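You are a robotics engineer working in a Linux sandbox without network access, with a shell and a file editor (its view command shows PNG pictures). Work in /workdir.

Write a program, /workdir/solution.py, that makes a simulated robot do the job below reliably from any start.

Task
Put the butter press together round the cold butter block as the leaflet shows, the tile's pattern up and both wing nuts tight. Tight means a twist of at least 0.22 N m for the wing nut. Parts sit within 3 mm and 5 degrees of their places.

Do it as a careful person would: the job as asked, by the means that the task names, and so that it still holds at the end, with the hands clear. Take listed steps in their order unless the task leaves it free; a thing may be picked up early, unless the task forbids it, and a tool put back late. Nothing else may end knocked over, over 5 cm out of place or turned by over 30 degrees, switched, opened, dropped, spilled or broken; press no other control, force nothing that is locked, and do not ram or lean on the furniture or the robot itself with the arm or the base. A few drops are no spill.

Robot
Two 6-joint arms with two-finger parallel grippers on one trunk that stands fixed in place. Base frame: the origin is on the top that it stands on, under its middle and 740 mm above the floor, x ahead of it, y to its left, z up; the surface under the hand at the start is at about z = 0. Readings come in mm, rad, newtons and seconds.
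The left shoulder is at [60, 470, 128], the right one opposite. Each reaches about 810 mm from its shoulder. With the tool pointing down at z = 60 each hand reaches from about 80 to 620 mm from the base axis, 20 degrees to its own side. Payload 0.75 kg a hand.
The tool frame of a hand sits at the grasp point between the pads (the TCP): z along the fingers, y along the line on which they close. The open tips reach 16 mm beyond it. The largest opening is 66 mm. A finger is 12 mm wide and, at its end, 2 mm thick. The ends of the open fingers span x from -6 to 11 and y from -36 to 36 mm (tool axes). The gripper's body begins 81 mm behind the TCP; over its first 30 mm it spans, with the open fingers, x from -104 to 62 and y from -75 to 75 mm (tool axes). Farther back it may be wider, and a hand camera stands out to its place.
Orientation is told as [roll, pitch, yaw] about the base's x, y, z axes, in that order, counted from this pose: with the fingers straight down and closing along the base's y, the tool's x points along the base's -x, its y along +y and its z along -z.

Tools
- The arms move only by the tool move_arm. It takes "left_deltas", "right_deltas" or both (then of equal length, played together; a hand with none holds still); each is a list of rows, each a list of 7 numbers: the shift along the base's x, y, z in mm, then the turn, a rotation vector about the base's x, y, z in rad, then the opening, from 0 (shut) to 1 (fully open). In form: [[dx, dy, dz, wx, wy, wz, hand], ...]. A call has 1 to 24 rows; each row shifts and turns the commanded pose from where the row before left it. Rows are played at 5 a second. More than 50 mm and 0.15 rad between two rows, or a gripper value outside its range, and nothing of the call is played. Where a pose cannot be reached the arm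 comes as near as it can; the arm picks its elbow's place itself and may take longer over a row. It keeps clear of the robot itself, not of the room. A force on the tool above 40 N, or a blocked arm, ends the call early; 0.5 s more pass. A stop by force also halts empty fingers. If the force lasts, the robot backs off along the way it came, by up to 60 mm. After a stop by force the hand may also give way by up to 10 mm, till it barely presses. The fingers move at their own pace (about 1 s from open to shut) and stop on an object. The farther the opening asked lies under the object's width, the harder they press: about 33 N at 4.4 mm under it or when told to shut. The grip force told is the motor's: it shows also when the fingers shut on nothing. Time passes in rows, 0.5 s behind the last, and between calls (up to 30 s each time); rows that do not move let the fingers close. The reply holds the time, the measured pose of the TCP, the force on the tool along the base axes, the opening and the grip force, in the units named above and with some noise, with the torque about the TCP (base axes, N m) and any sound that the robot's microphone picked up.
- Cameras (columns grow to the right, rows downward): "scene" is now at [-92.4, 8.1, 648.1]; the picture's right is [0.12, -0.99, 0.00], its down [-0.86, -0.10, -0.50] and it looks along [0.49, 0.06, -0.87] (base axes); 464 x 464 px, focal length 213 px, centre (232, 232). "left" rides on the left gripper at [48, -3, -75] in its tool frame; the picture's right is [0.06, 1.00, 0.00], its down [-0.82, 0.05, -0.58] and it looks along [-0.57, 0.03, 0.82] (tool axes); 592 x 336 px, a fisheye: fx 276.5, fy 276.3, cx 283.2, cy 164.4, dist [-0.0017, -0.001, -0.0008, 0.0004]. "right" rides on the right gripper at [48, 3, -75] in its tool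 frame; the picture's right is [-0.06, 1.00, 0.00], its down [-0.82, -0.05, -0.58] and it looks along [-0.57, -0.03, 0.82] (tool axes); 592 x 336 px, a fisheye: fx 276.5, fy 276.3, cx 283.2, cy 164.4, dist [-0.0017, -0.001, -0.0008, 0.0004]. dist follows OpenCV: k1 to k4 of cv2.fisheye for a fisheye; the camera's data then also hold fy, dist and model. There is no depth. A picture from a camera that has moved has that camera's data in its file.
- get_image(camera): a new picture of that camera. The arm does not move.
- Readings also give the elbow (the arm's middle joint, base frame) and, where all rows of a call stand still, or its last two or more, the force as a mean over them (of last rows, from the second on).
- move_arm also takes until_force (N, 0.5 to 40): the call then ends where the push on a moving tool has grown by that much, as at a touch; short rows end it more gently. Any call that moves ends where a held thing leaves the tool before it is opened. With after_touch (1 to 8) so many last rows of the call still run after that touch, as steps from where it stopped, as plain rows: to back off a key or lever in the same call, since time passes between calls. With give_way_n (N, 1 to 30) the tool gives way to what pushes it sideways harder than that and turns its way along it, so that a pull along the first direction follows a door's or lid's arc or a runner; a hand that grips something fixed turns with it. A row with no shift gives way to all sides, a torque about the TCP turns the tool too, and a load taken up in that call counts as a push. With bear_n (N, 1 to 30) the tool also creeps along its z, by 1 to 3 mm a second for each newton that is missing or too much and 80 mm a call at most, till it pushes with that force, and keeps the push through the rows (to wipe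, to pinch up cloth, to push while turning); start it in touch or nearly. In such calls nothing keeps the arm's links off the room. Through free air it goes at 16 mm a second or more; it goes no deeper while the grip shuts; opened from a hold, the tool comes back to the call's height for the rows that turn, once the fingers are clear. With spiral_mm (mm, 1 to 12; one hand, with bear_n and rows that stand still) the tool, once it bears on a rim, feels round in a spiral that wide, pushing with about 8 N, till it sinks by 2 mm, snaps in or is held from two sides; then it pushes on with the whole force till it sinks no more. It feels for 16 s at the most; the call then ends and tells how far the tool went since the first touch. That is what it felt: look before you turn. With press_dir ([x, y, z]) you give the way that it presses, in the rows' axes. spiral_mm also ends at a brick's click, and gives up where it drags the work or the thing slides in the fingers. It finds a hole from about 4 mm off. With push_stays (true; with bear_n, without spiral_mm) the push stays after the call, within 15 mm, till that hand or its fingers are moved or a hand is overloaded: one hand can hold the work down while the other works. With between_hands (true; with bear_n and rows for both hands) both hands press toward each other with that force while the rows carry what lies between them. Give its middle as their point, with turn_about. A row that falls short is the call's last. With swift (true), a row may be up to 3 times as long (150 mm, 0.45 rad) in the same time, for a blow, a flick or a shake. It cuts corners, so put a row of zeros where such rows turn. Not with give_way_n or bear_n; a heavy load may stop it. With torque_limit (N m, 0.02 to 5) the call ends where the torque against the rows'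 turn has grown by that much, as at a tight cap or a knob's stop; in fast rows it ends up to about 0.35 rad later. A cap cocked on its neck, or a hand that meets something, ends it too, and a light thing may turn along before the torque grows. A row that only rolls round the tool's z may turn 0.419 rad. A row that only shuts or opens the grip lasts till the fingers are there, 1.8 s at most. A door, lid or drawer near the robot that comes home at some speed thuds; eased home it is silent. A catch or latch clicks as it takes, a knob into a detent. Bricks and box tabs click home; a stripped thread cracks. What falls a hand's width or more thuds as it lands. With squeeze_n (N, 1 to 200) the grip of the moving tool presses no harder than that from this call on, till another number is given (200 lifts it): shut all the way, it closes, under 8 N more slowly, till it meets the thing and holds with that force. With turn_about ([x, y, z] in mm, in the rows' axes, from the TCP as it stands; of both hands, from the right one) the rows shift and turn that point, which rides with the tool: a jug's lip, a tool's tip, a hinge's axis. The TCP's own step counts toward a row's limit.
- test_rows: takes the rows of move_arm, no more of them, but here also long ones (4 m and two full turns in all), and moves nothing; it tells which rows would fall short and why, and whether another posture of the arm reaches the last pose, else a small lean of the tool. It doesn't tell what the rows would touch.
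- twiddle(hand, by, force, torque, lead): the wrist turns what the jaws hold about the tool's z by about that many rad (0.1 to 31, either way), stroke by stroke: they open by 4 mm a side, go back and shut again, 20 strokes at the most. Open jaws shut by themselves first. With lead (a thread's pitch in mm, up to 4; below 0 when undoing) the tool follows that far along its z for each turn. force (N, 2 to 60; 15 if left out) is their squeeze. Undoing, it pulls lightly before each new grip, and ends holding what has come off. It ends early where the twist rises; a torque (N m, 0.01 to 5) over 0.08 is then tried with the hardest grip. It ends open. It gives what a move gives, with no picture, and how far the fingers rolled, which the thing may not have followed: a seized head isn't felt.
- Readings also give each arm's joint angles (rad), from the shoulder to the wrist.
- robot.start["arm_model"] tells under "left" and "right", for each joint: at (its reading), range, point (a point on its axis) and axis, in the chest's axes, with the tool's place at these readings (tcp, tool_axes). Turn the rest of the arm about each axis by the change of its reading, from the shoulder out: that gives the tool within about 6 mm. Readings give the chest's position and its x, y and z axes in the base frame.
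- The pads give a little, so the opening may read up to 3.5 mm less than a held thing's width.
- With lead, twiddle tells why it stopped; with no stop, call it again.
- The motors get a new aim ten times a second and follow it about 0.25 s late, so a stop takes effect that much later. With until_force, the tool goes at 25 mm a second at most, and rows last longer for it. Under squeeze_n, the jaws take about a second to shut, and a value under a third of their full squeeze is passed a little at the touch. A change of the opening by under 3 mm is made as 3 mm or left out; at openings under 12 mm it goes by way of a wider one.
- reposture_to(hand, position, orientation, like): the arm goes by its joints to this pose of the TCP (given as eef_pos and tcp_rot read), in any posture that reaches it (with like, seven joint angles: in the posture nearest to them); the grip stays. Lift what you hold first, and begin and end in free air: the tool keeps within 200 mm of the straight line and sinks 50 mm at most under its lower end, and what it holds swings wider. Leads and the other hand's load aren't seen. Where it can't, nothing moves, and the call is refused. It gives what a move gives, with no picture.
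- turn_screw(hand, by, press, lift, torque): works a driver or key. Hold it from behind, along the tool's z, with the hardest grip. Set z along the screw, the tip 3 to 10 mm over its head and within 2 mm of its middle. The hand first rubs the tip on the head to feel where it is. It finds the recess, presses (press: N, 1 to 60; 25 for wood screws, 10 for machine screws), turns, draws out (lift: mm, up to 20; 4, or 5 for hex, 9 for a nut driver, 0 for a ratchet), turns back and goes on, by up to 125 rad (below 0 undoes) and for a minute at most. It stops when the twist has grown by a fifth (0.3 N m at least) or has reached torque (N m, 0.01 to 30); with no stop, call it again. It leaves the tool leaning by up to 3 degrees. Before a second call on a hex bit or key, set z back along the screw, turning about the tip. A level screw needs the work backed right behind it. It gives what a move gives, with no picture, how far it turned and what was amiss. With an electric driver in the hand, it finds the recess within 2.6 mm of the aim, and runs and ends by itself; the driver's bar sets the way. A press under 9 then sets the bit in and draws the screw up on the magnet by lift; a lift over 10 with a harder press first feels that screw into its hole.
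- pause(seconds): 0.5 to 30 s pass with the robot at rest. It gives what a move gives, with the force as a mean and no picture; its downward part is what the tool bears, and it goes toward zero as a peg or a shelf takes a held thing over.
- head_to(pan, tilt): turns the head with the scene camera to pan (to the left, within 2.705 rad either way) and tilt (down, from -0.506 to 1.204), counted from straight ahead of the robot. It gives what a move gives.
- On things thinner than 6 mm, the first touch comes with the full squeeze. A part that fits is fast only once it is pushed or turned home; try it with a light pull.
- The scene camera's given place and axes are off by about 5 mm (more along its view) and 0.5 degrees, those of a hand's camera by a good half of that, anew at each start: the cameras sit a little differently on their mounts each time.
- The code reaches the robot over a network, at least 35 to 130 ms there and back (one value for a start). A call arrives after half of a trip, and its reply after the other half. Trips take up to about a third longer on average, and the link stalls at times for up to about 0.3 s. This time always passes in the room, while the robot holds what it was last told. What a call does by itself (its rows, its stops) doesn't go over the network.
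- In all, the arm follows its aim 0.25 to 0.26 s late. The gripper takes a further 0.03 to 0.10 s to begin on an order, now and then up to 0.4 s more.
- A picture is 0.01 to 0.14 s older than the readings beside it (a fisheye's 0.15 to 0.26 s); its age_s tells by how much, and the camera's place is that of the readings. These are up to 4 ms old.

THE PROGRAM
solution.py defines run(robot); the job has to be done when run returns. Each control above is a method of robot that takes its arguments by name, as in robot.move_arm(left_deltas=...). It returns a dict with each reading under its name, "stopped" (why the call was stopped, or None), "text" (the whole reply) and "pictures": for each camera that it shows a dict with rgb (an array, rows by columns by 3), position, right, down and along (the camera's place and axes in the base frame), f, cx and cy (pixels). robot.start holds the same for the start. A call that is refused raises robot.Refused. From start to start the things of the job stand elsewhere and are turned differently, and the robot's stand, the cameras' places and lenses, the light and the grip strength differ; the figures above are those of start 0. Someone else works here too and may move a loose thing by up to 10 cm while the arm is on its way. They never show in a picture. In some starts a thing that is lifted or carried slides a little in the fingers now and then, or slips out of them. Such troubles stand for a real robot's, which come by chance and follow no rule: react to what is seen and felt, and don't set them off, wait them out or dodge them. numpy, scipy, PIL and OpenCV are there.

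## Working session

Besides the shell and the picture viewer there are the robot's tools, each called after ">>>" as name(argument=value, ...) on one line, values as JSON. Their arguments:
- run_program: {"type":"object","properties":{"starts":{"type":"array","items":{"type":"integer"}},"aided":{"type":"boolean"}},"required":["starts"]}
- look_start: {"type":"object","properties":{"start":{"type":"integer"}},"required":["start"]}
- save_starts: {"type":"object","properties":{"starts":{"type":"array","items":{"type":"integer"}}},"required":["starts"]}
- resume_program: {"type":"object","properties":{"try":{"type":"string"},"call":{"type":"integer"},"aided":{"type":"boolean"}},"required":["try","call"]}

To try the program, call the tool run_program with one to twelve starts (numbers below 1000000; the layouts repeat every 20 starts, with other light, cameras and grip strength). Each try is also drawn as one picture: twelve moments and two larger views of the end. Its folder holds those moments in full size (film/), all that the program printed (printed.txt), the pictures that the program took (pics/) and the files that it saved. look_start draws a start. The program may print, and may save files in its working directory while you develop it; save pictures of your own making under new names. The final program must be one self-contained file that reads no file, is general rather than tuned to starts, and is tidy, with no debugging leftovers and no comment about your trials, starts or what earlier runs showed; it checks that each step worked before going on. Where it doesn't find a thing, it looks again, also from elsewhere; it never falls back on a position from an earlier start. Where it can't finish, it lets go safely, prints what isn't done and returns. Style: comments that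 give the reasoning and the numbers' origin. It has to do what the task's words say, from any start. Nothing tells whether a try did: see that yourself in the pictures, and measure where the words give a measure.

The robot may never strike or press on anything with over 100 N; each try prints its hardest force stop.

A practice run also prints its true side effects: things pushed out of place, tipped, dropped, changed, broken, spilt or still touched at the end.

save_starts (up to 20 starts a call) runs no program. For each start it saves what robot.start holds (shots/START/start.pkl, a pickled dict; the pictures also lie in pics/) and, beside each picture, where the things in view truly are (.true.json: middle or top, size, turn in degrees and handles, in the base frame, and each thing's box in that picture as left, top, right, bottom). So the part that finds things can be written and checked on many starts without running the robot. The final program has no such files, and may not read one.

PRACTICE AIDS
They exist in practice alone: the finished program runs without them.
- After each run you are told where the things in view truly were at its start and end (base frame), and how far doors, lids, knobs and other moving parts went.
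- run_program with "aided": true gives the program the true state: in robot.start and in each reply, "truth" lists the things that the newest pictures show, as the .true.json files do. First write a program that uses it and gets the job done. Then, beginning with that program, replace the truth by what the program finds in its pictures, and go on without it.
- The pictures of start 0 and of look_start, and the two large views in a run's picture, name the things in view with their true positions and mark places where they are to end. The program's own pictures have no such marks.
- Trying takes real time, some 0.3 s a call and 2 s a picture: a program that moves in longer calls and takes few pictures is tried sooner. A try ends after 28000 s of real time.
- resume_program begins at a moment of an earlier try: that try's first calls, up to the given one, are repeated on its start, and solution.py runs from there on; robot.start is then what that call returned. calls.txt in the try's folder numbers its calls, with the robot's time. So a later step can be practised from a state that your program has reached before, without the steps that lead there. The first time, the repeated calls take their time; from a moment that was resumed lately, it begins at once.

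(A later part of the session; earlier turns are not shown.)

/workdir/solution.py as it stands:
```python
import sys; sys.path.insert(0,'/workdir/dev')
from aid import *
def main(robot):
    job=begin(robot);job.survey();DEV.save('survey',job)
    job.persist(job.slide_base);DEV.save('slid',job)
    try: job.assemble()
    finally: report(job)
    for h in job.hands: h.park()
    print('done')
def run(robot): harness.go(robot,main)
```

```bash
cd /workdir; wc -l dev/*.py solution.py; cat dev/p1_arm.py dev/p4_hand.py
```

```text
    33 dev/aid.py
    25 dev/bun.py
    70 dev/dlib.py
    32 dev/dv.py
    39 dev/ex.py
   116 dev/fit0.py
    61 dev/harness.py
    13 dev/lg.py
     6 dev/mv.py
   220 dev/p1_arm.py
   325 dev/p2_vision.py
   200 dev/p3_parts.py
   171 dev/p4_hand.py
   309 dev/p5_table.py
   472 dev/p6_job.py
     6 dev/pv.py
    13 dev/sv.py
    13 dev/t1.py
    23 dev/t10.py
    21 dev/t11.py
     8 dev/t12.py
    24 dev/t13.py
    11 dev/t14.py
    10 dev/t15.py
    22 dev/t16.py
    14 dev/t17.py
    15 dev/t18.py
    25 dev/t19.py
    23 dev/t2.py
    19 dev/t20.py
    23 dev/t21.py
    12 dev/t22.py
    17 dev/t23.py
    18 dev/t24.py
     7 dev/t25.py
     8 dev/t26.py
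    18 dev/t27.py
     3 dev/t28.py
    21 dev/t29.py
    32 dev/t3.py
     9 dev/t30.py
    17 dev/t31.py
     5 dev/t32.py
    11 dev/t33.py
     4 dev/t34.py
    24 dev/t35.py
    53 dev/t36.py
    42 dev/t37.py
    21 dev/t38.py
    11 dev/t39.py
    25 dev/t4.py
    38 dev/t40.py
    25 dev/t41.py
     6 dev/t42.py
    18 dev/t43.py
    21 dev/t44.py
    62 dev/t5.py
    14 dev/t6.py
    12 dev/t7.py
    12 dev/t8.py
    44 dev/t9.py
    12 dev/tx.py
    37 dev/vis0.py
    10 solution.py
  3031 total
from collections import namedtuple
from dataclasses import dataclass
from functools import lru_cache
from itertools import product

import cv2
import numpy as np
from scipy.optimize import least_squares
from scipy.spatial.transform import Rotation
np.set_printoptions(precision=2, suppress=True, linewidth=170)  # DEV
def mm(p): return (six(p) * [1e3, 1e3, 1e3, 1, 1, 1]).round(1)  # DEV
def log(*a): print(*[round(float(x), 2) if isinstance(x, (float, np.floating)) else x for x in a])  # DEV
class DEV: draw = save = truth = staticmethod(lambda *a: None)  # DEV


class Mishap(Exception):
    """A step did not go as planned. It may be tried again."""


# ---------------------------------------------------------------------------
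# Poses: 4 x 4 matrices, in mm and rad
# ---------------------------------------------------------------------------


def pose(rotation=np.eye(3), place=(0, 0, 0)):
    result = np.eye(4)
    result[:3, :3], result[:3, 3] = rotation, place
    return result


def shift(x=0, y=0, z=0):
    return pose(place=(x, y, z))


def turn(x=0, y=0, z=0):
    """The turn by a rotation vector."""
    return pose(cv2.Rodrigues(np.array([x, y, z], float))[0])


def nudge(step):
    """The pose for six numbers: a rotation vector and a shift."""
    return shift(*step[3:]) @ turn(*step[:3])


def six(p):
    """The inverse of nudge."""
    return np.r_[Rotation.from_matrix(p[:3, :3]).as_rotvec(), p[:3, 3]]


def inv(p):
    return pose(p[:3, :3].T, -p[:3, :3].T @ p[:3, 3])


def apply(p, points):
    return np.asarray(points, float) @ p[:3, :3].T + p[:3, 3]


def heading(p):
    return np.arctan2(p[1, 0], p[0, 0])


def flat(p):
    """A pose, set level on the table."""
    return shift(*p[:2, 3]) @ turn(z=heading(p))


def slope(p):
    """The angle between a pose's z and the vertical."""
    return np.arccos(np.clip(p[2, 2], -1, 1))


def distance(a, b):
    return np.linalg.norm(a[:3, 3] - b[:3, 3])


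def between(a, b, share):
    step = six(inv(a) @ b)
    return a @ nudge(share * step)


def ring(count, span=2 * np.pi):
    """Turns about z, spread evenly."""
    return [turn(z=span * i / count) for i in range(count)]


def pointing_down(yaw=0, lean=0):
    """The tool's turn when it faces along yaw, its fingers leaning ahead."""
    return turn(z=yaw) @ turn(y=np.pi - lean)


# ---------------------------------------------------------------------------
# The arms
# ---------------------------------------------------------------------------

# Link lengths and joint ranges as in robot.start["arm_model"]. Here the
# shoulder and elbow angles count from the upright and the straight arm.
UPPER_ARM, FOREARM, WRIST_TO_TCP = 305.9, 300.0, 200.0
JOINT_LOW = np.array([-3.0, -1.55, 0.22, -2.0, 0.25, -2.98])
JOINT_HIGH = np.array([3.0, 1.38, 2.85, 2.0, 2.12, 2.98])
FULL_OPENING = 66.0
# A joint stays where it is while its command is within about 0.01 rad (the
# shoulder) or 0.006 rad (the others). These steps cross that band both ways.
TAKE_UP = np.array([0.020, 0.030, 0.016, 0.020, 0.020, 0.025])


class Arm:
    """One arm. Poses given to it and by it are true ones, as far as its joint
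    offsets are known; `aim` is the command, in the robot's own terms."""

    def __init__(self, robot, side, readings):
        self.robot, self.side, self.readings = robot, side, readings
        model = robot.start["arm_model"][side]
        self.shoulder = np.add(model["point"][1], robot.start["chest position"])
        self.offsets = np.zeros(6)
        self.aim = self.sent = self.read()
        self.opening = FULL_OPENING

    def forward(self, q):
        upper = turn(z=q[0]) @ turn(y=q[1])
        fore = upper @ turn(y=q[2])
        tool = fore @ turn(z=q[3]) @ turn(y=q[4]) @ turn(z=q[5])
        tool[:3, 3] = (self.shoulder + UPPER_ARM * upper[:3, 2]
                       + FOREARM * fore[:3, 2] + WRIST_TO_TCP * tool[:3, 2])
        return tool

    def stretch(self, tool):
        """The distance from the shoulder to the wrist."""
        return np.linalg.norm(apply(tool, (0, 0, -WRIST_TO_TCP)) - self.shoulder)

    def joints(self, tool):
        """Joint angles for a pose; out of reach, those of the straight arm."""
        x, y, z = apply(tool, (0, 0, -WRIST_TO_TCP)) - self.shoulder
        cosine = (x * x + y * y + z * z - UPPER_ARM ** 2 - FOREARM ** 2) / (2 * UPPER_ARM * FOREARM)
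        elbow = np.arccos(np.clip(cosine, -1, 1))
        swing = np.arctan2(y, x)
        lift = np.arctan2(np.hypot(x, y), z) - np.arctan2(
            FOREARM * np.sin(elbow), UPPER_ARM + FOREARM * np.cos(elbow))
        wrist = (turn(z=swing) @ turn(y=lift + elbow))[:3, :3].T @ tool[:3, :3]
        return np.array([swing, lift, elbow, np.arctan2(wrist[1, 2], wrist[0, 2]),
                         np.arccos(np.clip(wrist[2, 2], -1, 1)), np.arctan2(wrist[2, 1], -wrist[2, 0])])

    def reaches(self, tool):
        q = self.joints(tool) - self.offsets
        return bool(np.all(q > JOINT_LOW) and np.all(q < JOINT_HIGH))

    def read(self):
        roll_pitch_yaw = self.readings[self.side + "_tcp_rot"]
        return pose(Rotation.from_euler("xyz", roll_pitch_yaw).as_matrix(),
                    self.readings[self.side + "_eef_pos"]) @ pointing_down()

    def true(self, read):
        return self.forward(self.joints(read) + self.offsets)

    def command(self, tool):
        return self.forward(self.joints(tool) - self.offsets)

    @property
    def tool(self):
        return self.true(self.read())

    @property
    def width(self):
        return self.readings[self.side + "_gripper_width"]

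    @property
    def force(self):
        return np.array(self.readings[self.side + "_wrist_force"])

    @property
    def twist(self):
        """The torque against a clockwise turn, seen from above."""
        return self.readings[self.side + "_torque"][2]

    def send(self, steps, opening, **options):
        """Plays rows of six numbers. Tells whether a torque limit ended them;
        any other stop is a mishap."""
        if opening is not None:
            self.opening = float(np.clip(opening, 0, FULL_OPENING))
        for first in range(0, len(steps), 24):
            rows = [[*map(float, step), self.opening / FULL_OPENING] for step in steps[first:first + 24]]
            try:
                self.readings.update(self.robot.move_arm(**{self.side + "_deltas": rows}, **options))
            except self.robot.Refused as refusal:
                self.readings["stopped"] = str(refusal)
            for row in rows:
                self.sent = turn(*row[3:6]) @ self.sent
            stopped = self.readings["stopped"]
            if stopped or "out of reach" in self.readings["text"]:
                # Either way the robot's command is no longer the one sent.
                short, self.aim, self.sent = distance(self.aim, self.read()), self.read(), self.read()
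                log("  !", self.robot.n, stopped, short)
                if stopped and "torque_limit" not in options or short > 25:
                    raise Mishap(stopped or "a place is out of reach")
                return bool(stopped)
        return False

    def play(self, aims, opening=None, still=0, pace=40.0, **options):
        """Runs through commanded poses, at most `pace` mm a row, and then
        stands still for some rows."""
        steps = []
        for aim in aims:
            spin = six(aim @ inv(self.aim))[:3]
            count = int(max(distance(aim, self.aim) / pace, np.linalg.norm(spin) / 0.14)) + 1
            steps += [np.r_[aim[:3, 3] - self.aim[:3, 3], spin] / count] * count
            self.aim = aim
        return self.send(steps + [np.zeros(6)] * still, opening, **options)

    def roll(self, angle, pace, opening=None, sink=0.0, still=0, **options):
        """Turns the last joint alone, at most `pace` rad a row."""
        count = int(abs(angle) / pace) + 1
        self.aim = shift(z=-sink) @ self.aim @ turn(z=angle)
        steps = [np.r_[0, 0, -sink, angle * self.sent[:3, 2]] / count] * count
        return self.send(steps + [np.zeros(6)] * still, opening, **options)

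    def swing(self, start, goal):
        """Poses from one to another with all joints moving evenly, which
        stays within reach and within the joints' ranges."""
        a, b = self.joints(start), self.joints(goal)
        count = int(np.max(np.abs(b - a) / [0.06, 0.06, 0.08, 0.12, 0.12, 0.12])) + 1
        return [self.forward(a + (b - a) * (i + 1) / count) for i in range(count)]
from p3_parts import *  # DEV

# ---------------------------------------------------------------------------
# A hand: its camera, its calibration and its moves
# ---------------------------------------------------------------------------

# How far the joints' true angles may lie from their readings (one sigma).
OFFSET_DOUBT = np.array([0.015, 0.012, 0.012, 0.06, 0.03, 0.05])
VERBOSE = False  # DEV
ANY_POSE = np.array([0.1, 0.1, 0.1, 9, 9, 9])
TURN_ROUND = np.array([0, 0.022, 0.008, 0, 0.008, 0])
CLEAR_HEIGHT = ROD_TOP + 30


class Hand(Arm):
    def __init__(self, robot, side, readings):
        super().__init__(robot, side, readings)
        data = robot.start["pictures"][side]
        left, _, right = np.linalg.svd(np.transpose([data["right"], data["down"], data["along"]]))
        self.mount = inv(self.read()) @ pose(left @ right, data["position"])
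        # The kind of part that it holds, and that part's pose in the tool's axes.
        self.held, self.grip = None, np.eye(4)
        # Where this hand sees the base. The two hands differ by some mm.
        self.base = None
        self.outward = np.sign(self.shoulder[1])

    def snap(self):
        picture = Picture(self.robot.get_image(camera=self.side)["pictures"][self.side], self.tool @ self.mount)
        picture.hand, picture.read, picture.width = self, self.read(), self.width
        return picture

    def look(self):
        picture = self.snap()
        mask_fingers(picture, self.tool, picture.width)
        return picture

    def hold(self, grip):
        """Notes how the load sits. The pads centre it and square it up, so
        only its shifts along them and its turn between them are taken."""
        about = shift(*(self.grip @ shift(*self.held.shape.middle))[:3, 3])
        _, pitch, _, x, _, z = six(inv(about) @ grip @ inv(self.grip) @ about)
        self.grip = about @ nudge([0, pitch, 0, x, 0, z]) @ inv(about) @ self.grip

    def update(self, pictures):
        """Tells pictures anew where they were taken from."""
        for picture in pictures:
            picture.camera = self.true(picture.read) @ self.mount

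    def find_mount(self, pictures):
        """Finds where the camera sits from the open fingers in its pictures.
        In the mean of several, only the fingers stay sharp."""
        mean = Picture(dict(pictures[0].data, rgb=np.mean([p.rgb for p in pictures], 0, np.float32)), self.mount)
        found = search([mean], finger_edges(pictures[0].width), np.eye(4), [0.005] * 3 + [3] * 3)
        if found.score > 0.6:
            self.mount = inv(found.place) @ self.mount
        self.update(pictures)
        for picture in pictures:
            mask_fingers(picture, self.true(picture.read), picture.width)

    def strain(self, tool):
        """How awkward a pose is for the arm."""
        q = self.joints(tool)
        return 100 * (not self.reaches(tool)) + max(self.stretch(tool) - 560, 0) / 10 + 0.3 * q[5] ** 2 + q[3] ** 2

    def within_reach(self, aim):
        """A commanded pose, leaned outward about the TCP as far as the arm needs."""
        out = aim[:2, 3] - self.shoulder[:2]
        axis = np.array([out[1], -out[0], 0]) / np.linalg.norm(out)
        for lean in np.arange(0, 1.0, 0.02):
            leaned = pose((turn(*lean * axis) @ aim)[:3, :3], aim[:3, 3])
            if self.stretch(leaned) < 592 and self.joints(leaned)[4] < JOINT_HIGH[4]:
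                return leaned
        return aim

    def line(self, start, goal):
        count = int(distance(start, goal) / 30) + 1
        return [self.within_reach(between(start, goal, (i + 1) / count)) for i in range(count)]

    def raised(self, aim, height):
        """A commanded pose, lifted till fingers and load are above a height."""
        load = [apply(self.grip, self.held.shape.points)] if self.held else []
        lowest = apply(self.true(aim), np.vstack([BODY_CORNERS, TIP_CORNERS, *load]))[:, 2].min()
        return shift(z=max(height - lowest, 0)) @ aim

    def route(self, goal, height):
        """The commanded poses up to a height, across, and down to a pose."""
        start, goal = self.aim, self.command(goal)
        up, down = self.line(start, self.raised(start, height)), self.line(goal, self.raised(goal, height))
        return up, self.swing(up[-1], down[-1]), down[-2::-1] + [self.within_reach(goal)]

    def travel(self, goal, opening=None, height=CLEAR_HEIGHT):
        self.play(sum(self.route(goal, height), []), opening, still=2)

    def park(self):
        spot = shift(260, 450 * self.outward, 260) @ pointing_down()
        if distance(self.tool, spot) > 30:
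            self.travel(spot)

    def settle(self, goal, opening=None, rise=10.0, within=0.3, tries=4):
        """Comes to a pose precisely. Friction holds each joint short of its
        command, so every try backs off and lets all joints arrive from the
        side that they keep on the way down; what is missing is added. Arrivals
        scatter by about 0.5 mm, so a small miss is only half believed."""
        goal = self.command(goal)
        q = self.joints(goal)
        way = np.where(self.joints(shift(z=-10) @ goal) - q < -0.001, -1, 1)
        back = shift(z=rise) @ self.forward(q - way * TAKE_UP)
        foot = shift(z=17) if self.held is None else self.grip @ shift(z=self.held.foot)
        for _ in range(tries):
            self.play([back, back] + [between(back, goal, share) for share in (0.55, 0.85, 1)], opening, still=2)
            miss = six(inv(goal @ foot) @ self.read() @ foot)
            size = np.linalg.norm(miss * [30, 30, 60, 1, 1, 0.3])
            self.aim = between(goal, self.read(), 1 if size > 2 else 0.5)
            if VERBOSE: print("   settle", (miss * [1e3, 1e3, 1e3, 1, 1, 1]).round(2))  # DEV
            if size < within:
                break

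    def slide(self, step, opening=None, pace=10.0, still=2, **options):
        """Shifts the command by a step in the robot's axes."""
        self.play(self.line(self.aim, shift(*step) @ self.aim), opening, still, pace, **options)

    def rise(self, height, pace=8.0):
        """Lifts the tool straight up after a way down. The joints that turn
        round first cross their friction together, else the tool veers by 5 mm."""
        goal, q = self.tool[2, 3] + height, self.joints(self.aim)
        way = np.sign(np.round(self.joints(shift(z=10) @ self.aim) - q, 3))
        start = self.forward(q + way * TURN_ROUND)
        self.play([start] + self.line(start, shift(z=height) @ start), pace=pace, still=0)
        if self.tool[2, 3] < goal - 3:
            self.slide((0, 0, goal - self.tool[2, 3]), pace=pace, still=0)


# One look at a thing: the hand, its joint readings, the thing's middle in the
# tool's axes, and the weights that make a miss there a number of sigmas.
Sighting = namedtuple("Sighting", "hand joints local weight")


def sighting(picture, shape, found):
    # Beyond a fit's own doubt, the arm's play moves the camera by this much.
    doubt = np.linalg.inv(found.told + 1e-3 * np.eye(6)) + np.diag(np.square([0.002] * 3 + [0.4] * 3))
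    return Sighting(picture.hand, picture.hand.joints(picture.read),
                    picture.hand.mount @ inv(picture.camera) @ found.place @ shift(*shape.middle),
                    np.linalg.cholesky(np.linalg.inv(doubt)).T)


def calibrate(hands, things):
    """Finds the joint offsets under which things that lie on the table are
    seen level, at its height, and in one place from every side. Each thing
    comes as its shape and its sightings. Returns their poses."""
    count = 6 * len(hands)
    start = np.r_[np.ravel([hand.offsets for hand in hands]), np.zeros(4 * len(things))]
    scale = np.r_[np.tile(OFFSET_DOUBT, len(hands)), [10, 10, 1, 0.03] * len(things)]

    def seen(view, x):
        return view.hand.forward(view.joints + x[:count].reshape(-1, 6)[hands.index(view.hand)]) @ view.local

    first = [flat(seen(views[0], start) @ shift(*-shape.middle)) for shape, views in things]

    def places(x):
        return [shift(*step[:3]) @ place @ turn(z=step[3]) for place, step in zip(first, x[count:].reshape(-1, 4))]

    def misses(x):
        result = [(x / scale)[:count], x[count + 2::4]]
        for (shape, views), place in zip(things, places(x)):
            result += [view.weight @ six(inv(seen(view, x)) @ place @ shift(*shape.middle)) for view in views]
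        return np.concatenate(result)

    x = least_squares(misses, start, x_scale=scale, loss="soft_l1", f_scale=2, max_nfev=30).x
    for hand, offsets in zip(hands, x[:count].reshape(-1, 6)):
        hand.offsets = offsets
    return places(x)
```

```bash
cd /workdir; cat dev/p6_job.py
```

```text
from p5_table import *  # DEV

# ---------------------------------------------------------------------------
# The job
# ---------------------------------------------------------------------------

ATTEMPTS = 8
# A push of 2 N finds a rim, and is too light to turn a part in the fingers.
FEEL = dict(bear_n=2.0, press_dir=[0, 0, -1])
# A full grip on the very edge of a part shoots it away like a pip.
GENTLE = 12


class Job(Table):

    # -- Sliding the base to where both arms reach all of it ----------------

    def awkward(self, base):
        """Beyond 520 mm from its shoulder a hand can hardly point down, and
        the gripper needs room between the near rod and the post."""
        far = [np.linalg.norm((base @ seat)[:2, 3] - self.hand_for(kind).shoulder[:2]) - 520
               for kind in KINDS for seat in kind.seats]
        near = [135 - np.linalg.norm(apply(base, (i * ROD_X, 0, 0))[:2]) for i in BOTH]
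        return np.sum(np.square(np.maximum(far + near + near, 0))) / 50

    def plan_slide(self):
        """The hand, its grip, and the poses of the base on a clear way to the
        best free spot; nothing if that is hardly better than where it is."""
        start = flat(self.right.base)
        points = np.vstack([part.points[::3] for part in self.loose] + [apply(mat, MAT.points) for mat in self.mats]
                           + [apply(self.leaflet, CARD[CARD[:, 2] < 30]), POST[POST[:, 2] < 10]])

        def crowded(base):
            room = np.max(np.abs(apply(inv(base), points)[:, :2]) - BASE.half[:2], 1).min()
            return max(18 - room, 0) ** 2 / 10

        goal = min((shift(x, y) @ turn(z=yaw) for x, y, yaw in product(
            range(200, 251, 10), range(-10, 61, 10), np.arange(-0.5, 0, 0.1))),
            key=lambda base: self.awkward(base) + crowded(base))
        log("slide", self.awkward(start), "->", self.awkward(goal), crowded(goal), mm(goal))
        if self.awkward(start) < self.awkward(goal) + 25:
            return None
        plans = []
        for detour, flip in product(np.linspace(0, 1, 100), ring(2)):
            x, y, yaw = detour * self.random.uniform(-1, 1, 3) * (70, 70, 0.7)
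            via = shift(x, y) @ between(start, goal @ flip, 0.5) @ turn(z=yaw)
            path = []
            for a, b in ((start, via), (via, goal @ flip)):
                count = int(max(distance(a, b) / 12, abs(heading(inv(a) @ b)) / 0.08)) + 1
                path += [between(a, b, (i + 1) / count) for i in range(count)]
            plans.append((len(path) / 3 + sum(map(crowded, path)), path))
        cost, path = min(plans, key=lambda plan: plan[0])
        # The fingers go into the two slots, leaning so that the body passes the rods.
        hand, grip = min(product(self.hands, [flip @ tips(z=23, lean=0.19) for flip in ring(2)]),
                         key=lambda pair: max(pair[0].strain(base @ pair[1]) for base in [start, *path]))
        log(" plan", cost, len(path), hand.side, max(hand.strain(base @ grip) for base in [start, *path]))
        return hand, grip, path

    def slide_base(self):
        for _ in range(3):
            plan = self.plan_slide()
            if plan is None:
                break
            self.drag(*plan)
        for hand in self.hands:
            hand.base = hand.base @ turn(z=np.pi * (hand.base[0, 0] < 0))
        if self.awkward(self.right.base) > 150:
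            raise Mishap("the base does not come within reach")

    def drag(self, hand, grip, path):
        self.other(hand).park()
        self.go(hand, shift(z=45) @ hand.base @ grip, 62)
        self.see_base(hand)
        if distance(hand.base, path[0]) > 30:
            raise Mishap("the base has been moved")
        hand.settle(shift(z=14) @ hand.base @ grip, within=1, tries=3)
        hand.play([hand.command(shift(z=-1.5) @ hand.base @ grip)], pace=5, still=2)
        log(" at grip", mm(inv(hand.base @ grip) @ hand.tool), hand.force)
        hand.play([], 0, still=6, squeeze_n=200)
        hand.aim, grip = hand.read(), inv(hand.base) @ hand.tool
        # The soft arm trails by up to 50 mm, so the command takes a lead. In z
        # the lead takes a little of the base's weight.
        lead, now = np.zeros(4), hand.base
        for wanted in path + path[-1:] * 3:
            if hand.width < 50:
                break
            lead[2] += np.clip(0.4 * (hand.force[2] + 5), -3, 4)
            hand.play([hand.command(shift(*lead[:3]) @ wanted @ turn(z=lead[3]) @ grip)], pace=8, still=1)
            now = hand.tool @ inv(grip)
            lead += 0.6 * np.r_[wanted[:2, 3] - now[:2, 3], 0, heading(inv(now) @ wanted)]
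        log(" dragged", mm(inv(wanted) @ now), lead, hand.force, hand.width)
        self.base_moved(hand, flat(now))
        hand.play([hand.command(shift(z=3) @ hand.base @ grip)], pace=10, still=2)
        hand.play([], 62, still=4)
        hand.slide((0, 0, 60), FULL_OPENING, pace=8)
        # The base slips in the fingers, by up to 0.2 rad and 15 mm.
        before = hand.base
        for doubt in ([0.001, 0.001, 0.12, 10, 6, 0.1], [0.01, 0.01, 0.02, 3, 3, 1.5]):
            self.see_base(hand, doubt)
        seen, hand.base = hand.base, before
        self.base_moved(hand, seen)
        log(" base now", mm(seen), DEV.truth(None))

    # -- Taking a part ------------------------------------------------------

    def above_ground(self, tool, *widths):
        """A pose, raised as far as the fingertips need while they close."""
        corners = apply(tool, [finger(TIP_CORNERS, side, width) for side in BOTH for width in widths])
        return shift(z=max(np.max(self.ground(corners) + 0.5 - corners[..., 2]), 0)) @ tool

    def final_grips(self, part):
        """Grips that take a part the way it is put in."""
        kind = part.kind
        if slope(part.place) < 0.8:
            for spin in ring(kind.symmetry):
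                tool = part.place @ spin @ kind.grip
                raised = self.above_ground(tool, kind.width, kind.opening)
                yield Grip(distance(tool, raised) + 10 * abs(tool[2, 1]), raised, kind.width, kind.opening, part.place @ spin)

    def turning_grips(self, part):
        """Grips that pinch a part at some lean, to set it down at another."""
        kind, leans = part.kind, np.arange(-0.9, 0.91, 0.1)
        ups = np.array([pointing_down(0, lean)[2, :3] for lean in leans])
        for ends in apply(part.place, np.reshape(kind.pinches, (-1, 2, 3))):
            for a, b in (ends, ends[::-1]):
                width = np.linalg.norm(b - a)
                x, y, z = (b - a) / width
                for roll, lean in product([0, z / 2, z], leans) if abs(z) < 0.45 else ():
                    # The tips' lower corner goes 8 mm below the pinch, if it can.
                    attitude = turn(z=np.arctan2(-x, y)) @ turn(x=roll) @ pointing_down(0, lean)
                    tool = shift(*(a + b) / 2 - (0, 0, 8)) @ attitude @ shift(-4 - np.clip(10 * lean, -5, 5), 0, -17)
                    raised = self.above_ground(tool, width, width + 5)
                    depth = 9.5 - distance(tool, raised) - abs(z - roll) * width / 2
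                    left_to_do = np.min(kind.unrest(ups @ (inv(tool) @ part.place)[:3, :3]) + 3 * leans ** 2)
                    yield Grip(max(4 - depth, 0) ** 2 / 2 + 8 * abs(z - roll) + left_to_do + lean ** 2,
                               raised, width, width + kind.room, part.place, depth < 5)

    def grasp(self, hand, part, grip):
        kind, shape = part.kind, part.kind.shape
        self.go(hand, shift(z=32) @ grip.tool, min(grip.opening + 10, FULL_OPENING))
        hand.settle(shift(z=20) @ grip.tool, within=1.5, tries=3)
        # A last look from the very posture of the grip. It tells little of depth.
        picture = hand.look()
        picture.others = self.things(hand, part)
        found = search([picture], shape, grip.place, [0.01, 0.01, 0.01, 1.5, 1.5, 1.5])
        DEV.draw(self, picture, shape, found.place)  # DEV
        moved = shift(*(apply(found.place, shape.middle) - part.middle) * (1, 1, 0.5))
        log(" near", found.score, moved[:3, 3])
        if found.score < kind.plain - 0.1:
            self.lose(part)
        part.place, tool = moved @ grip.place, moved @ grip.tool
        hand.play(hand.line(hand.aim, hand.command(tool)), grip.opening, pace=8, still=2)
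        if grip.low:
            hand.play([], grip.width + 5, still=2)
            hand.play([], still=3, **FEEL)
            hand.slide((0, 0, 2), still=0)
        at = mm(inv(tool) @ hand.tool)  # DEV
        hand.play([], 0, still=8, squeeze_n=min(kind.squeeze, GENTLE) if grip.low else kind.squeeze)
        log(" shut", hand.width, at, hand.force)
        if abs(hand.width + 1 - grip.width) > 5:
            raise Mishap(f"the fingers did not close on the {kind.name}")
        self.loose.remove(part)
        hand.held, hand.grip = kind, inv(tool) @ part.place
        hand.hold(inv(hand.tool) @ part.place)
        hand.rise(35)

    def lay_down(self, hand):
        """Sets the load down on a free spot of a mat: upright if the arm can
        lean far enough, else lying across the arm, ready for the next grip."""
        kind, shape = hand.held, hand.held.shape
        picture = hand.look()
        found = search([picture], shape, hand.tool @ hand.grip, [0.06, 0.06, 0.06, 2, 2, 2])
        DEV.draw(self, picture, shape, found.place)  # DEV
        log(" in hand", found.score, mm(inv(hand.tool @ hand.grip) @ found.place))
        if found.score > 0.55:
            hand.grip = inv(hand.tool) @ found.place
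        obstacles = self.obstacles(hand)[:, :2]
        spot = max((apply(mat, (x, y, MAT_TOP)) for mat in self.mats for x, y in product(range(-80, 81, 20), repeat=2)),
                   key=lambda spot: min(np.linalg.norm(obstacles - spot[:2], axis=1).min(), 130)
                   - 0.3 * abs(np.linalg.norm(spot - hand.shoulder) - 370))
        outward, opening, grips = (spot - hand.shoulder)[:2], hand.width + 2 + kind.room, []
        for yaw, lean in product(np.arange(16) * np.pi / 8, np.arange(-1, 1.01, 0.04)):
            part = Part(kind, pointing_down(yaw, lean) @ hand.grip)
            down = shift(*spot - (*part.middle[:2], part.points[:, 2].min()))
            tool = self.above_ground(down @ pointing_down(yaw, lean), hand.width, opening)
            cost = kind.unrest(part.place[2, :3]) + 5 * abs(part.place[:2, 2] @ outward) / np.linalg.norm(outward)
            grips.append(Grip(cost + distance(tool, down), tool, hand.width, opening))
        cost, tool, *_ = self.choose(hand, grips)
        part = Part(kind, tool @ hand.grip)
        log(" lay", cost, spot, "slope", slope(part.place), "lean", np.arcsin(-tool[2, 0]))
        self.go(hand, shift(z=25) @ tool)
        hand.settle(shift(z=10) @ tool, within=2, tries=2)
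        hand.play([hand.command(shift(z=-0.5) @ tool)], pace=4, still=2)
        hand.play([], hand.width + 8, still=5)
        hand.held = None
        self.loose.append(part)
        hand.play([], opening, still=2)
        hand.rise(40)
        return part

    def pick(self, hand, part):
        """Takes a part the way it is put in, turning it over first if need be."""
        for _ in range(5):
            self.inspect(hand, part)
            final = self.choose(hand, self.final_grips(part), part)
            turning = self.choose(hand, self.turning_grips(part) if final.cost > 10 else [], part)
            log(" grips", final.cost, turning.cost, turning.width, turning.low)
            if min(final.cost, turning.cost) > 60:
                break
            if final.cost < turning.cost + 10:
                return self.grasp(hand, part, final)
            self.grasp(hand, part, turning)
            part = self.lay_down(hand)
        raise Mishap(f"there is no grip on the {part.kind.name}")

    # -- Putting a part in --------------------------------------------------

    def watch(self, hand):
        """Brings a hand to where it sees the press obliquely, from its side."""
        views = [Grip(10 * abs(angle - 0.95), flat(hand.base) @ turn(z=-angle * hand.outward) @ tips(x=-185, z=60, lean=0.7))
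                 for angle in (0.75, 0.95, 1.15)]
        view = self.choose(hand, views).tool
        if distance(hand.tool, view) > 20:
            self.go(hand, view, FULL_OPENING)
            hand.slide((0, 0, 0))
            self.see_base(hand, [0.01, 0.01, 0.01, 4, 4, 3])

    def measure(self, hand):
        """Sees where the base is, and how the load sits in the fingers. A
        hand's own camera sees most loads edge on, so the other one helps."""
        kind = hand.held
        if hand.width < 0.6 * kind.width:
            raise Mishap(f"the {kind.name} has slipped")
        picture = self.see_base(hand, [0.002, 0.002, 0.006, 1.5, 1.5, 0.5])
        if not kind.own_eye:
            picture = self.see_base(self.other(hand))
        base, doubt = picture.hand.base, np.array([0.006, 0.06, 0.006, 3, 0.3, 2])
        # The pads centre the load, so the doubt lies in the plane between them.
        if abs(hand.grip[1, 0]) > 0.7:
            doubt = doubt[[1, 0, 2, 4, 3, 5]]
        found = search([self.hide(picture, hand)], kind.shape, base @ self.load(hand), doubt)
        if found.score < 0.6:
            slid = search([picture], kind.shape, base @ self.load(hand), 3 * doubt, 8)
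            found = slid if slid.score > found.score + 0.1 else found
        DEV.draw(self, picture, kind.shape, found.place)  # DEV
        grip = inv(hand.tool) @ hand.base @ inv(base) @ found.place
        log(" held", found.score, mm(inv(hand.grip) @ grip))
        if found.score > kind.plain:
            hand.hold(grip)

    def over(self, hand, seat):
        """The load's pose, counted from its seat."""
        return inv(seat) @ self.load(hand)

    def feel_in(self, hand, seat, lean):
        """Rests the leaning load on the rim and wiggles it till it sinks. The
        wiggle is wider than the arm's play, and sets it upright on the way."""
        kind = hand.held
        hand.play([], still=4, **FEEL)
        log(" press", mm(self.over(hand, seat)), hand.force)
        foot = flat(hand.base) @ shift(*(self.load(hand) @ shift(z=kind.foot))[:3, 3])
        middle = inv(foot) @ hand.aim

        def height():
            return self.over(hand, seat)[2, 3]

        def wiggle(row, size=1):
            x, y, spin = size * np.sin(2 * np.pi * row / np.array([48, -12, 8]))
            back = lean * np.clip(row / 12 - 1, 0, 1)
            return (foot @ shift(*np.sign(lean) * (9 * x, 5.5 * y))
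                    @ turn(back[1], -back[0], min(2 / kind.shape.half[0], 0.04) * spin) @ middle)

        row = 0
        trace = []  # DEV
        while height() > kind.loose and row < 120:
            before = height()
            hand.play([wiggle(row + i + 1) for i in range(6)], **FEEL)
            row += 6
            trace.append(round(height(), 1))  # DEV
            while kind.loose < height() < before - 5:
                before, row = height(), max(row, 24)
                hand.play([wiggle(row, 0)], still=4, **FEEL)
                trace.append(f"d{height():.1f}")  # DEV
        log("  ", *trace)
        # The arm gives by 1 mm for 2 N; the command comes up by as much.
        hand.play([shift(z=max(hand.force[2], 0) / 2) @ wiggle(24, 0)], pace=3, still=1)
        hand.aim = hand.read()

    def put(self, hand, seat):
        kind, obstacles = hand.held, self.obstacles(hand)
        seat = min((seat @ spin for spin in ring(kind.turns)), key=lambda seat: self.trouble(
            hand, hand.base @ shift(z=kind.loose) @ seat @ inv(hand.grip), kind.width + 4, obstacles))
        outward = np.where(seat[:2, 3] < 0, -1, 1)
        lean = outward * kind.lean
        leaning = shift(*seat[:3, 3]) @ shift(*outward * kind.aside) @ turn(-lean[1], lean[0]) @ pose(seat[:3, :3])

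        def tool_at(height):
            return hand.base @ shift(z=height) @ leaning @ inv(hand.grip)

        self.go(hand, tool_at(kind.hover + 15))
        for _ in range(4):
            hand.settle(tool_at(kind.hover + 3), within=2, tries=2)
            self.measure(hand)
            hand.settle(tool_at(kind.hover), within=0.8)
            if kind.hover > kind.entry + 10:
                for height in (kind.entry + 22, kind.entry + 4):
                    hand.aim = between(hand.aim, hand.read(), 0.7)
                    hand.play([hand.command(tool_at(height))], pace=8, still=2)
            log(" hover", mm(self.over(hand, seat)))
            self.feel_in(hand, seat, lean)
            log(" ->", mm(self.over(hand, seat)))
            # The part may have slid up in the fingers instead of going down.
            if self.over(hand, seat)[2, 3] < kind.loose + 1.5:
                self.measure(hand)
            place = self.over(hand, seat)
            highest = place[2, 3] + np.abs(place[2, :2]) @ kind.shape.half[:2]
            if highest < kind.loose + 3 and (lean.any() or np.hypot(*place[:2, 3]) < 1.6):
                break
            hand.rise(kind.hover + 3 - place[2, 3])
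        else:
            raise Mishap(f"the {kind.name} does not go in")
        # The fingers open wide only when they are clear of the neighbours.
        hand.play([], kind.width + 4, still=5)
        hand.held, self.astray = None, hand.tool[:3, 3]
        hand.rise(18, pace=5)
        hand.slide((0, 0, 45), FULL_OPENING, still=4)
        if not self.sits(hand, kind, seat):
            raise Mishap(f"the {kind.name} is not in its place")

    def sits(self, hand, kind, seat):
        """Whether a part is seen in its seat. One that is seen beside or above
        it is noted as loose."""
        pictures, shape = [], kind.shape
        for eye in [hand] if kind.own_eye else self.hands:
            picture = self.hide(self.see_base(eye))
            picture.camera = inv(eye.base) @ picture.camera
            picture.others = [(other, inv(eye.base) @ place) for other, place in picture.others]
            pictures.append(picture)
        spin = 0.3 if shape is NUT else 0.02
        found = search(pictures, shape, seat, [0.02, 0.02, spin, 1.5, 1.5, 2])
        if found.score < 0.65:
            high = search(pictures, shape, shift(z=10) @ seat, [0.08, 0.08, max(spin, 0.05), 4, 4, 8], 8)
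            found = high if high.score > found.score + 0.1 else found
        for picture in pictures: DEV.draw(self, picture, shape, found.place)  # DEV
        miss = inv(seat @ shift(*shape.middle)) @ found.place @ shift(*shape.middle)
        log(" sits", found.score, mm(miss), DEV.truth(Part(kind, hand.base @ found.place)))
        if found.score < kind.plain - 0.1:
            return False
        if np.linalg.norm(miss[:3, 3] * (1, 1, 0.7)) > 2.5 or slope(miss) > 0.07 + 1.5 / shape.half.max():
            self.loose.append(Part(kind, hand.base @ found.place))
            return False
        self.placed.append(Part(kind, shift(*found.place[:3, 3]) @ turn(z=heading(found.place))))
        return True

    def fit_part(self, kind, seat):
        log("==", kind.name, seat[:2, 3], "call", self.robot.n, "t", self.right.readings["t"])
        hand = self.hand_for(kind)
        if self.missing(kind) and np.linalg.norm(self.astray - (hand.base @ seat)[:3, 3]) < 120:
            # What was lost over its seat may have fallen into it.
            self.other(hand).park() if kind.own_eye else self.watch(self.other(hand))
            self.go(hand, min((hand.base @ shift(z=63) @ seat @ spin @ kind.grip for spin in ring(kind.turns)),
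                              key=hand.strain), FULL_OPENING)
            if self.sits(hand, kind, seat):
                return
        while self.missing(kind):
            self.look_for(kind)
        # First what lies on the press, then what is nearest.
        part = min((part for part in self.loose if part.kind is kind), key=lambda part: np.linalg.norm(
            part.middle - hand.shoulder) - 1000 * (distance(part.place, hand.base) < 150))
        if np.linalg.norm(part.middle - hand.shoulder) > max(np.linalg.norm(part.middle - self.other(hand).shoulder), 580):
            hand = self.other(hand)
        self.other(hand).park() if kind.own_eye else self.watch(self.other(hand))
        self.pick(hand, part)
        self.put(hand, seat)

    # -- The wing nuts ------------------------------------------------------

    def see_nut(self, hand, nut, spin):
        picture = self.hide(hand.look(), nut)
        found = search([picture], NUT, hand.base @ nut.place, [0.01, 0.01, spin, 1, 1, 2])
        if found.score < 0.55:
            found = best_of([found, search([picture], NUT, hand.base @ nut.place, [0.01, 0.01, 0.8, 2, 2, 3], 8)])
        DEV.draw(self, picture, NUT, found.place)  # DEV
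        seen = inv(hand.base) @ found.place
        log("  nut", found.score, mm(inv(nut.place) @ seen)[2:], seen[2, 3] - COLLAR_TOP, DEV.truth(Part(nut.kind, found.place)))
        if found.score < 0.45:
            raise Mishap("a wing nut is not seen on its rod")
        nut.place = shift(*seen[:3, 3]) @ turn(z=heading(seen))

    def screw(self, nut, lowest=-4.0):
        """Turns a nut down in half turns till it is tight or at a height."""
        log("== screw", lowest, "call", self.robot.n, "t", self.right.readings["t"])
        hand = self.hand_for(nut.kind)
        self.other(hand).park()
        obstacles = self.obstacles(hand, nut)

        def tool_at(wrist):
            tool = hand.base @ nut.place @ nut.kind.grip
            return tool @ turn(z=wrist - hand.joints(tool)[5])

        def start():
            return end - np.pi + (hand.joints(hand.base @ nut.place @ nut.kind.grip)[5] - end + 0.3) % np.pi - 0.3

        end = min(np.arange(0.6, 2.7, 0.2), key=lambda end: sum(
            self.trouble(hand, tool_at(end - back), 56, obstacles) for back in np.linspace(0, 3.4, 8)))
        self.go(hand, shift(z=40) @ tool_at(start()), 60)
        self.see_base(hand)
        self.see_nut(hand, nut, 0.15)
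        hand.settle(shift(z=28) @ tool_at(start()), within=1, tries=3)
        for _ in range(24):
            hand.play([hand.command(tool_at(start()))], 56, pace=8, still=1)
            hand.play([], 0, still=3, squeeze_n=200)
            if hand.width < 36:
                raise Mishap("the fingers did not close on the wings")
            left = (nut.place[2, 3] - COLLAR_TOP - lowest) * 2 * np.pi / PITCH
            angle, before = min(end - start(), left), hand.tool
            stopped = hand.roll(angle, 0.3 if nut.place[2, 3] > 120 else 0.08, sink=angle * 0.2, torque_limit=0.12)
            turned = (hand.joints(hand.tool) - hand.joints(before))[5]
            log(" stroke", angle, turned, hand.width, hand.force, hand.twist, stopped)
            nut.place = nut.place @ shift(z=-0.2 * turned) @ turn(z=-turned)
            if stopped:
                DEV.save("snug", self)  # DEV
                for k in range(30):
                    hand.roll(0.04, 0.05, still=2)
                    log("  ", (hand.joints(hand.tool) - hand.joints(before))[5], hand.width, hand.force, hand.twist, hand.readings.pop("sound", ""))
                    if hand.twist > 0.5: break
                nut.place = nut.place @ turn(z=turned - (hand.joints(hand.tool) - hand.joints(before))[5])
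            hand.play([], 56, still=3)
            if stopped or angle == left:
                break
            hand.roll(start() - hand.joints(hand.tool)[5], 0.4, still=2)
            self.see_nut(hand, nut, 0.05)
            hand.aim = between(hand.aim, hand.read(), 0.8)
        hand.rise(35)

    # -- The whole ----------------------------------------------------------

    def recover(self):
        """After a mishap: frees and lifts the hands, and lays down their loads."""
        for hand in self.hands:
            hand.aim = hand.read()
            if hand.held and hand.width < 5:
                hand.held, self.astray = None, hand.tool[:3, 3]
            if not hand.held:
                hand.play([], hand.width + 10, still=4)
            if hand.tool[2, 3] < 170:
                hand.rise(min(170 - hand.tool[2, 3], 80))
        for hand in self.hands:
            if hand.held:
                self.lay_down(hand)

    def persist(self, step, *arguments):
        """Does a step, and does it again after each mishap."""
        for attempt in range(ATTEMPTS):
            try:
                if attempt:
                    self.recover()
                    self.find_base(self.right)
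                return step(*arguments)
            except Mishap as mishap:
                print(f"Trouble: {mishap}.")
        raise Mishap("too many attempts have failed")

    def assemble(self, kinds=KINDS):
        for kind in kinds:
            for seat in kind.seats:
                self.persist(self.fit_part, kind, seat)
                DEV.save(f"{len(self.placed)}", self)  # DEV
        first, second = self.placed[-2:]
        self.persist(self.screw, first, 0.4)
        for nut in (second, first, second):
            self.persist(self.screw, nut)
```

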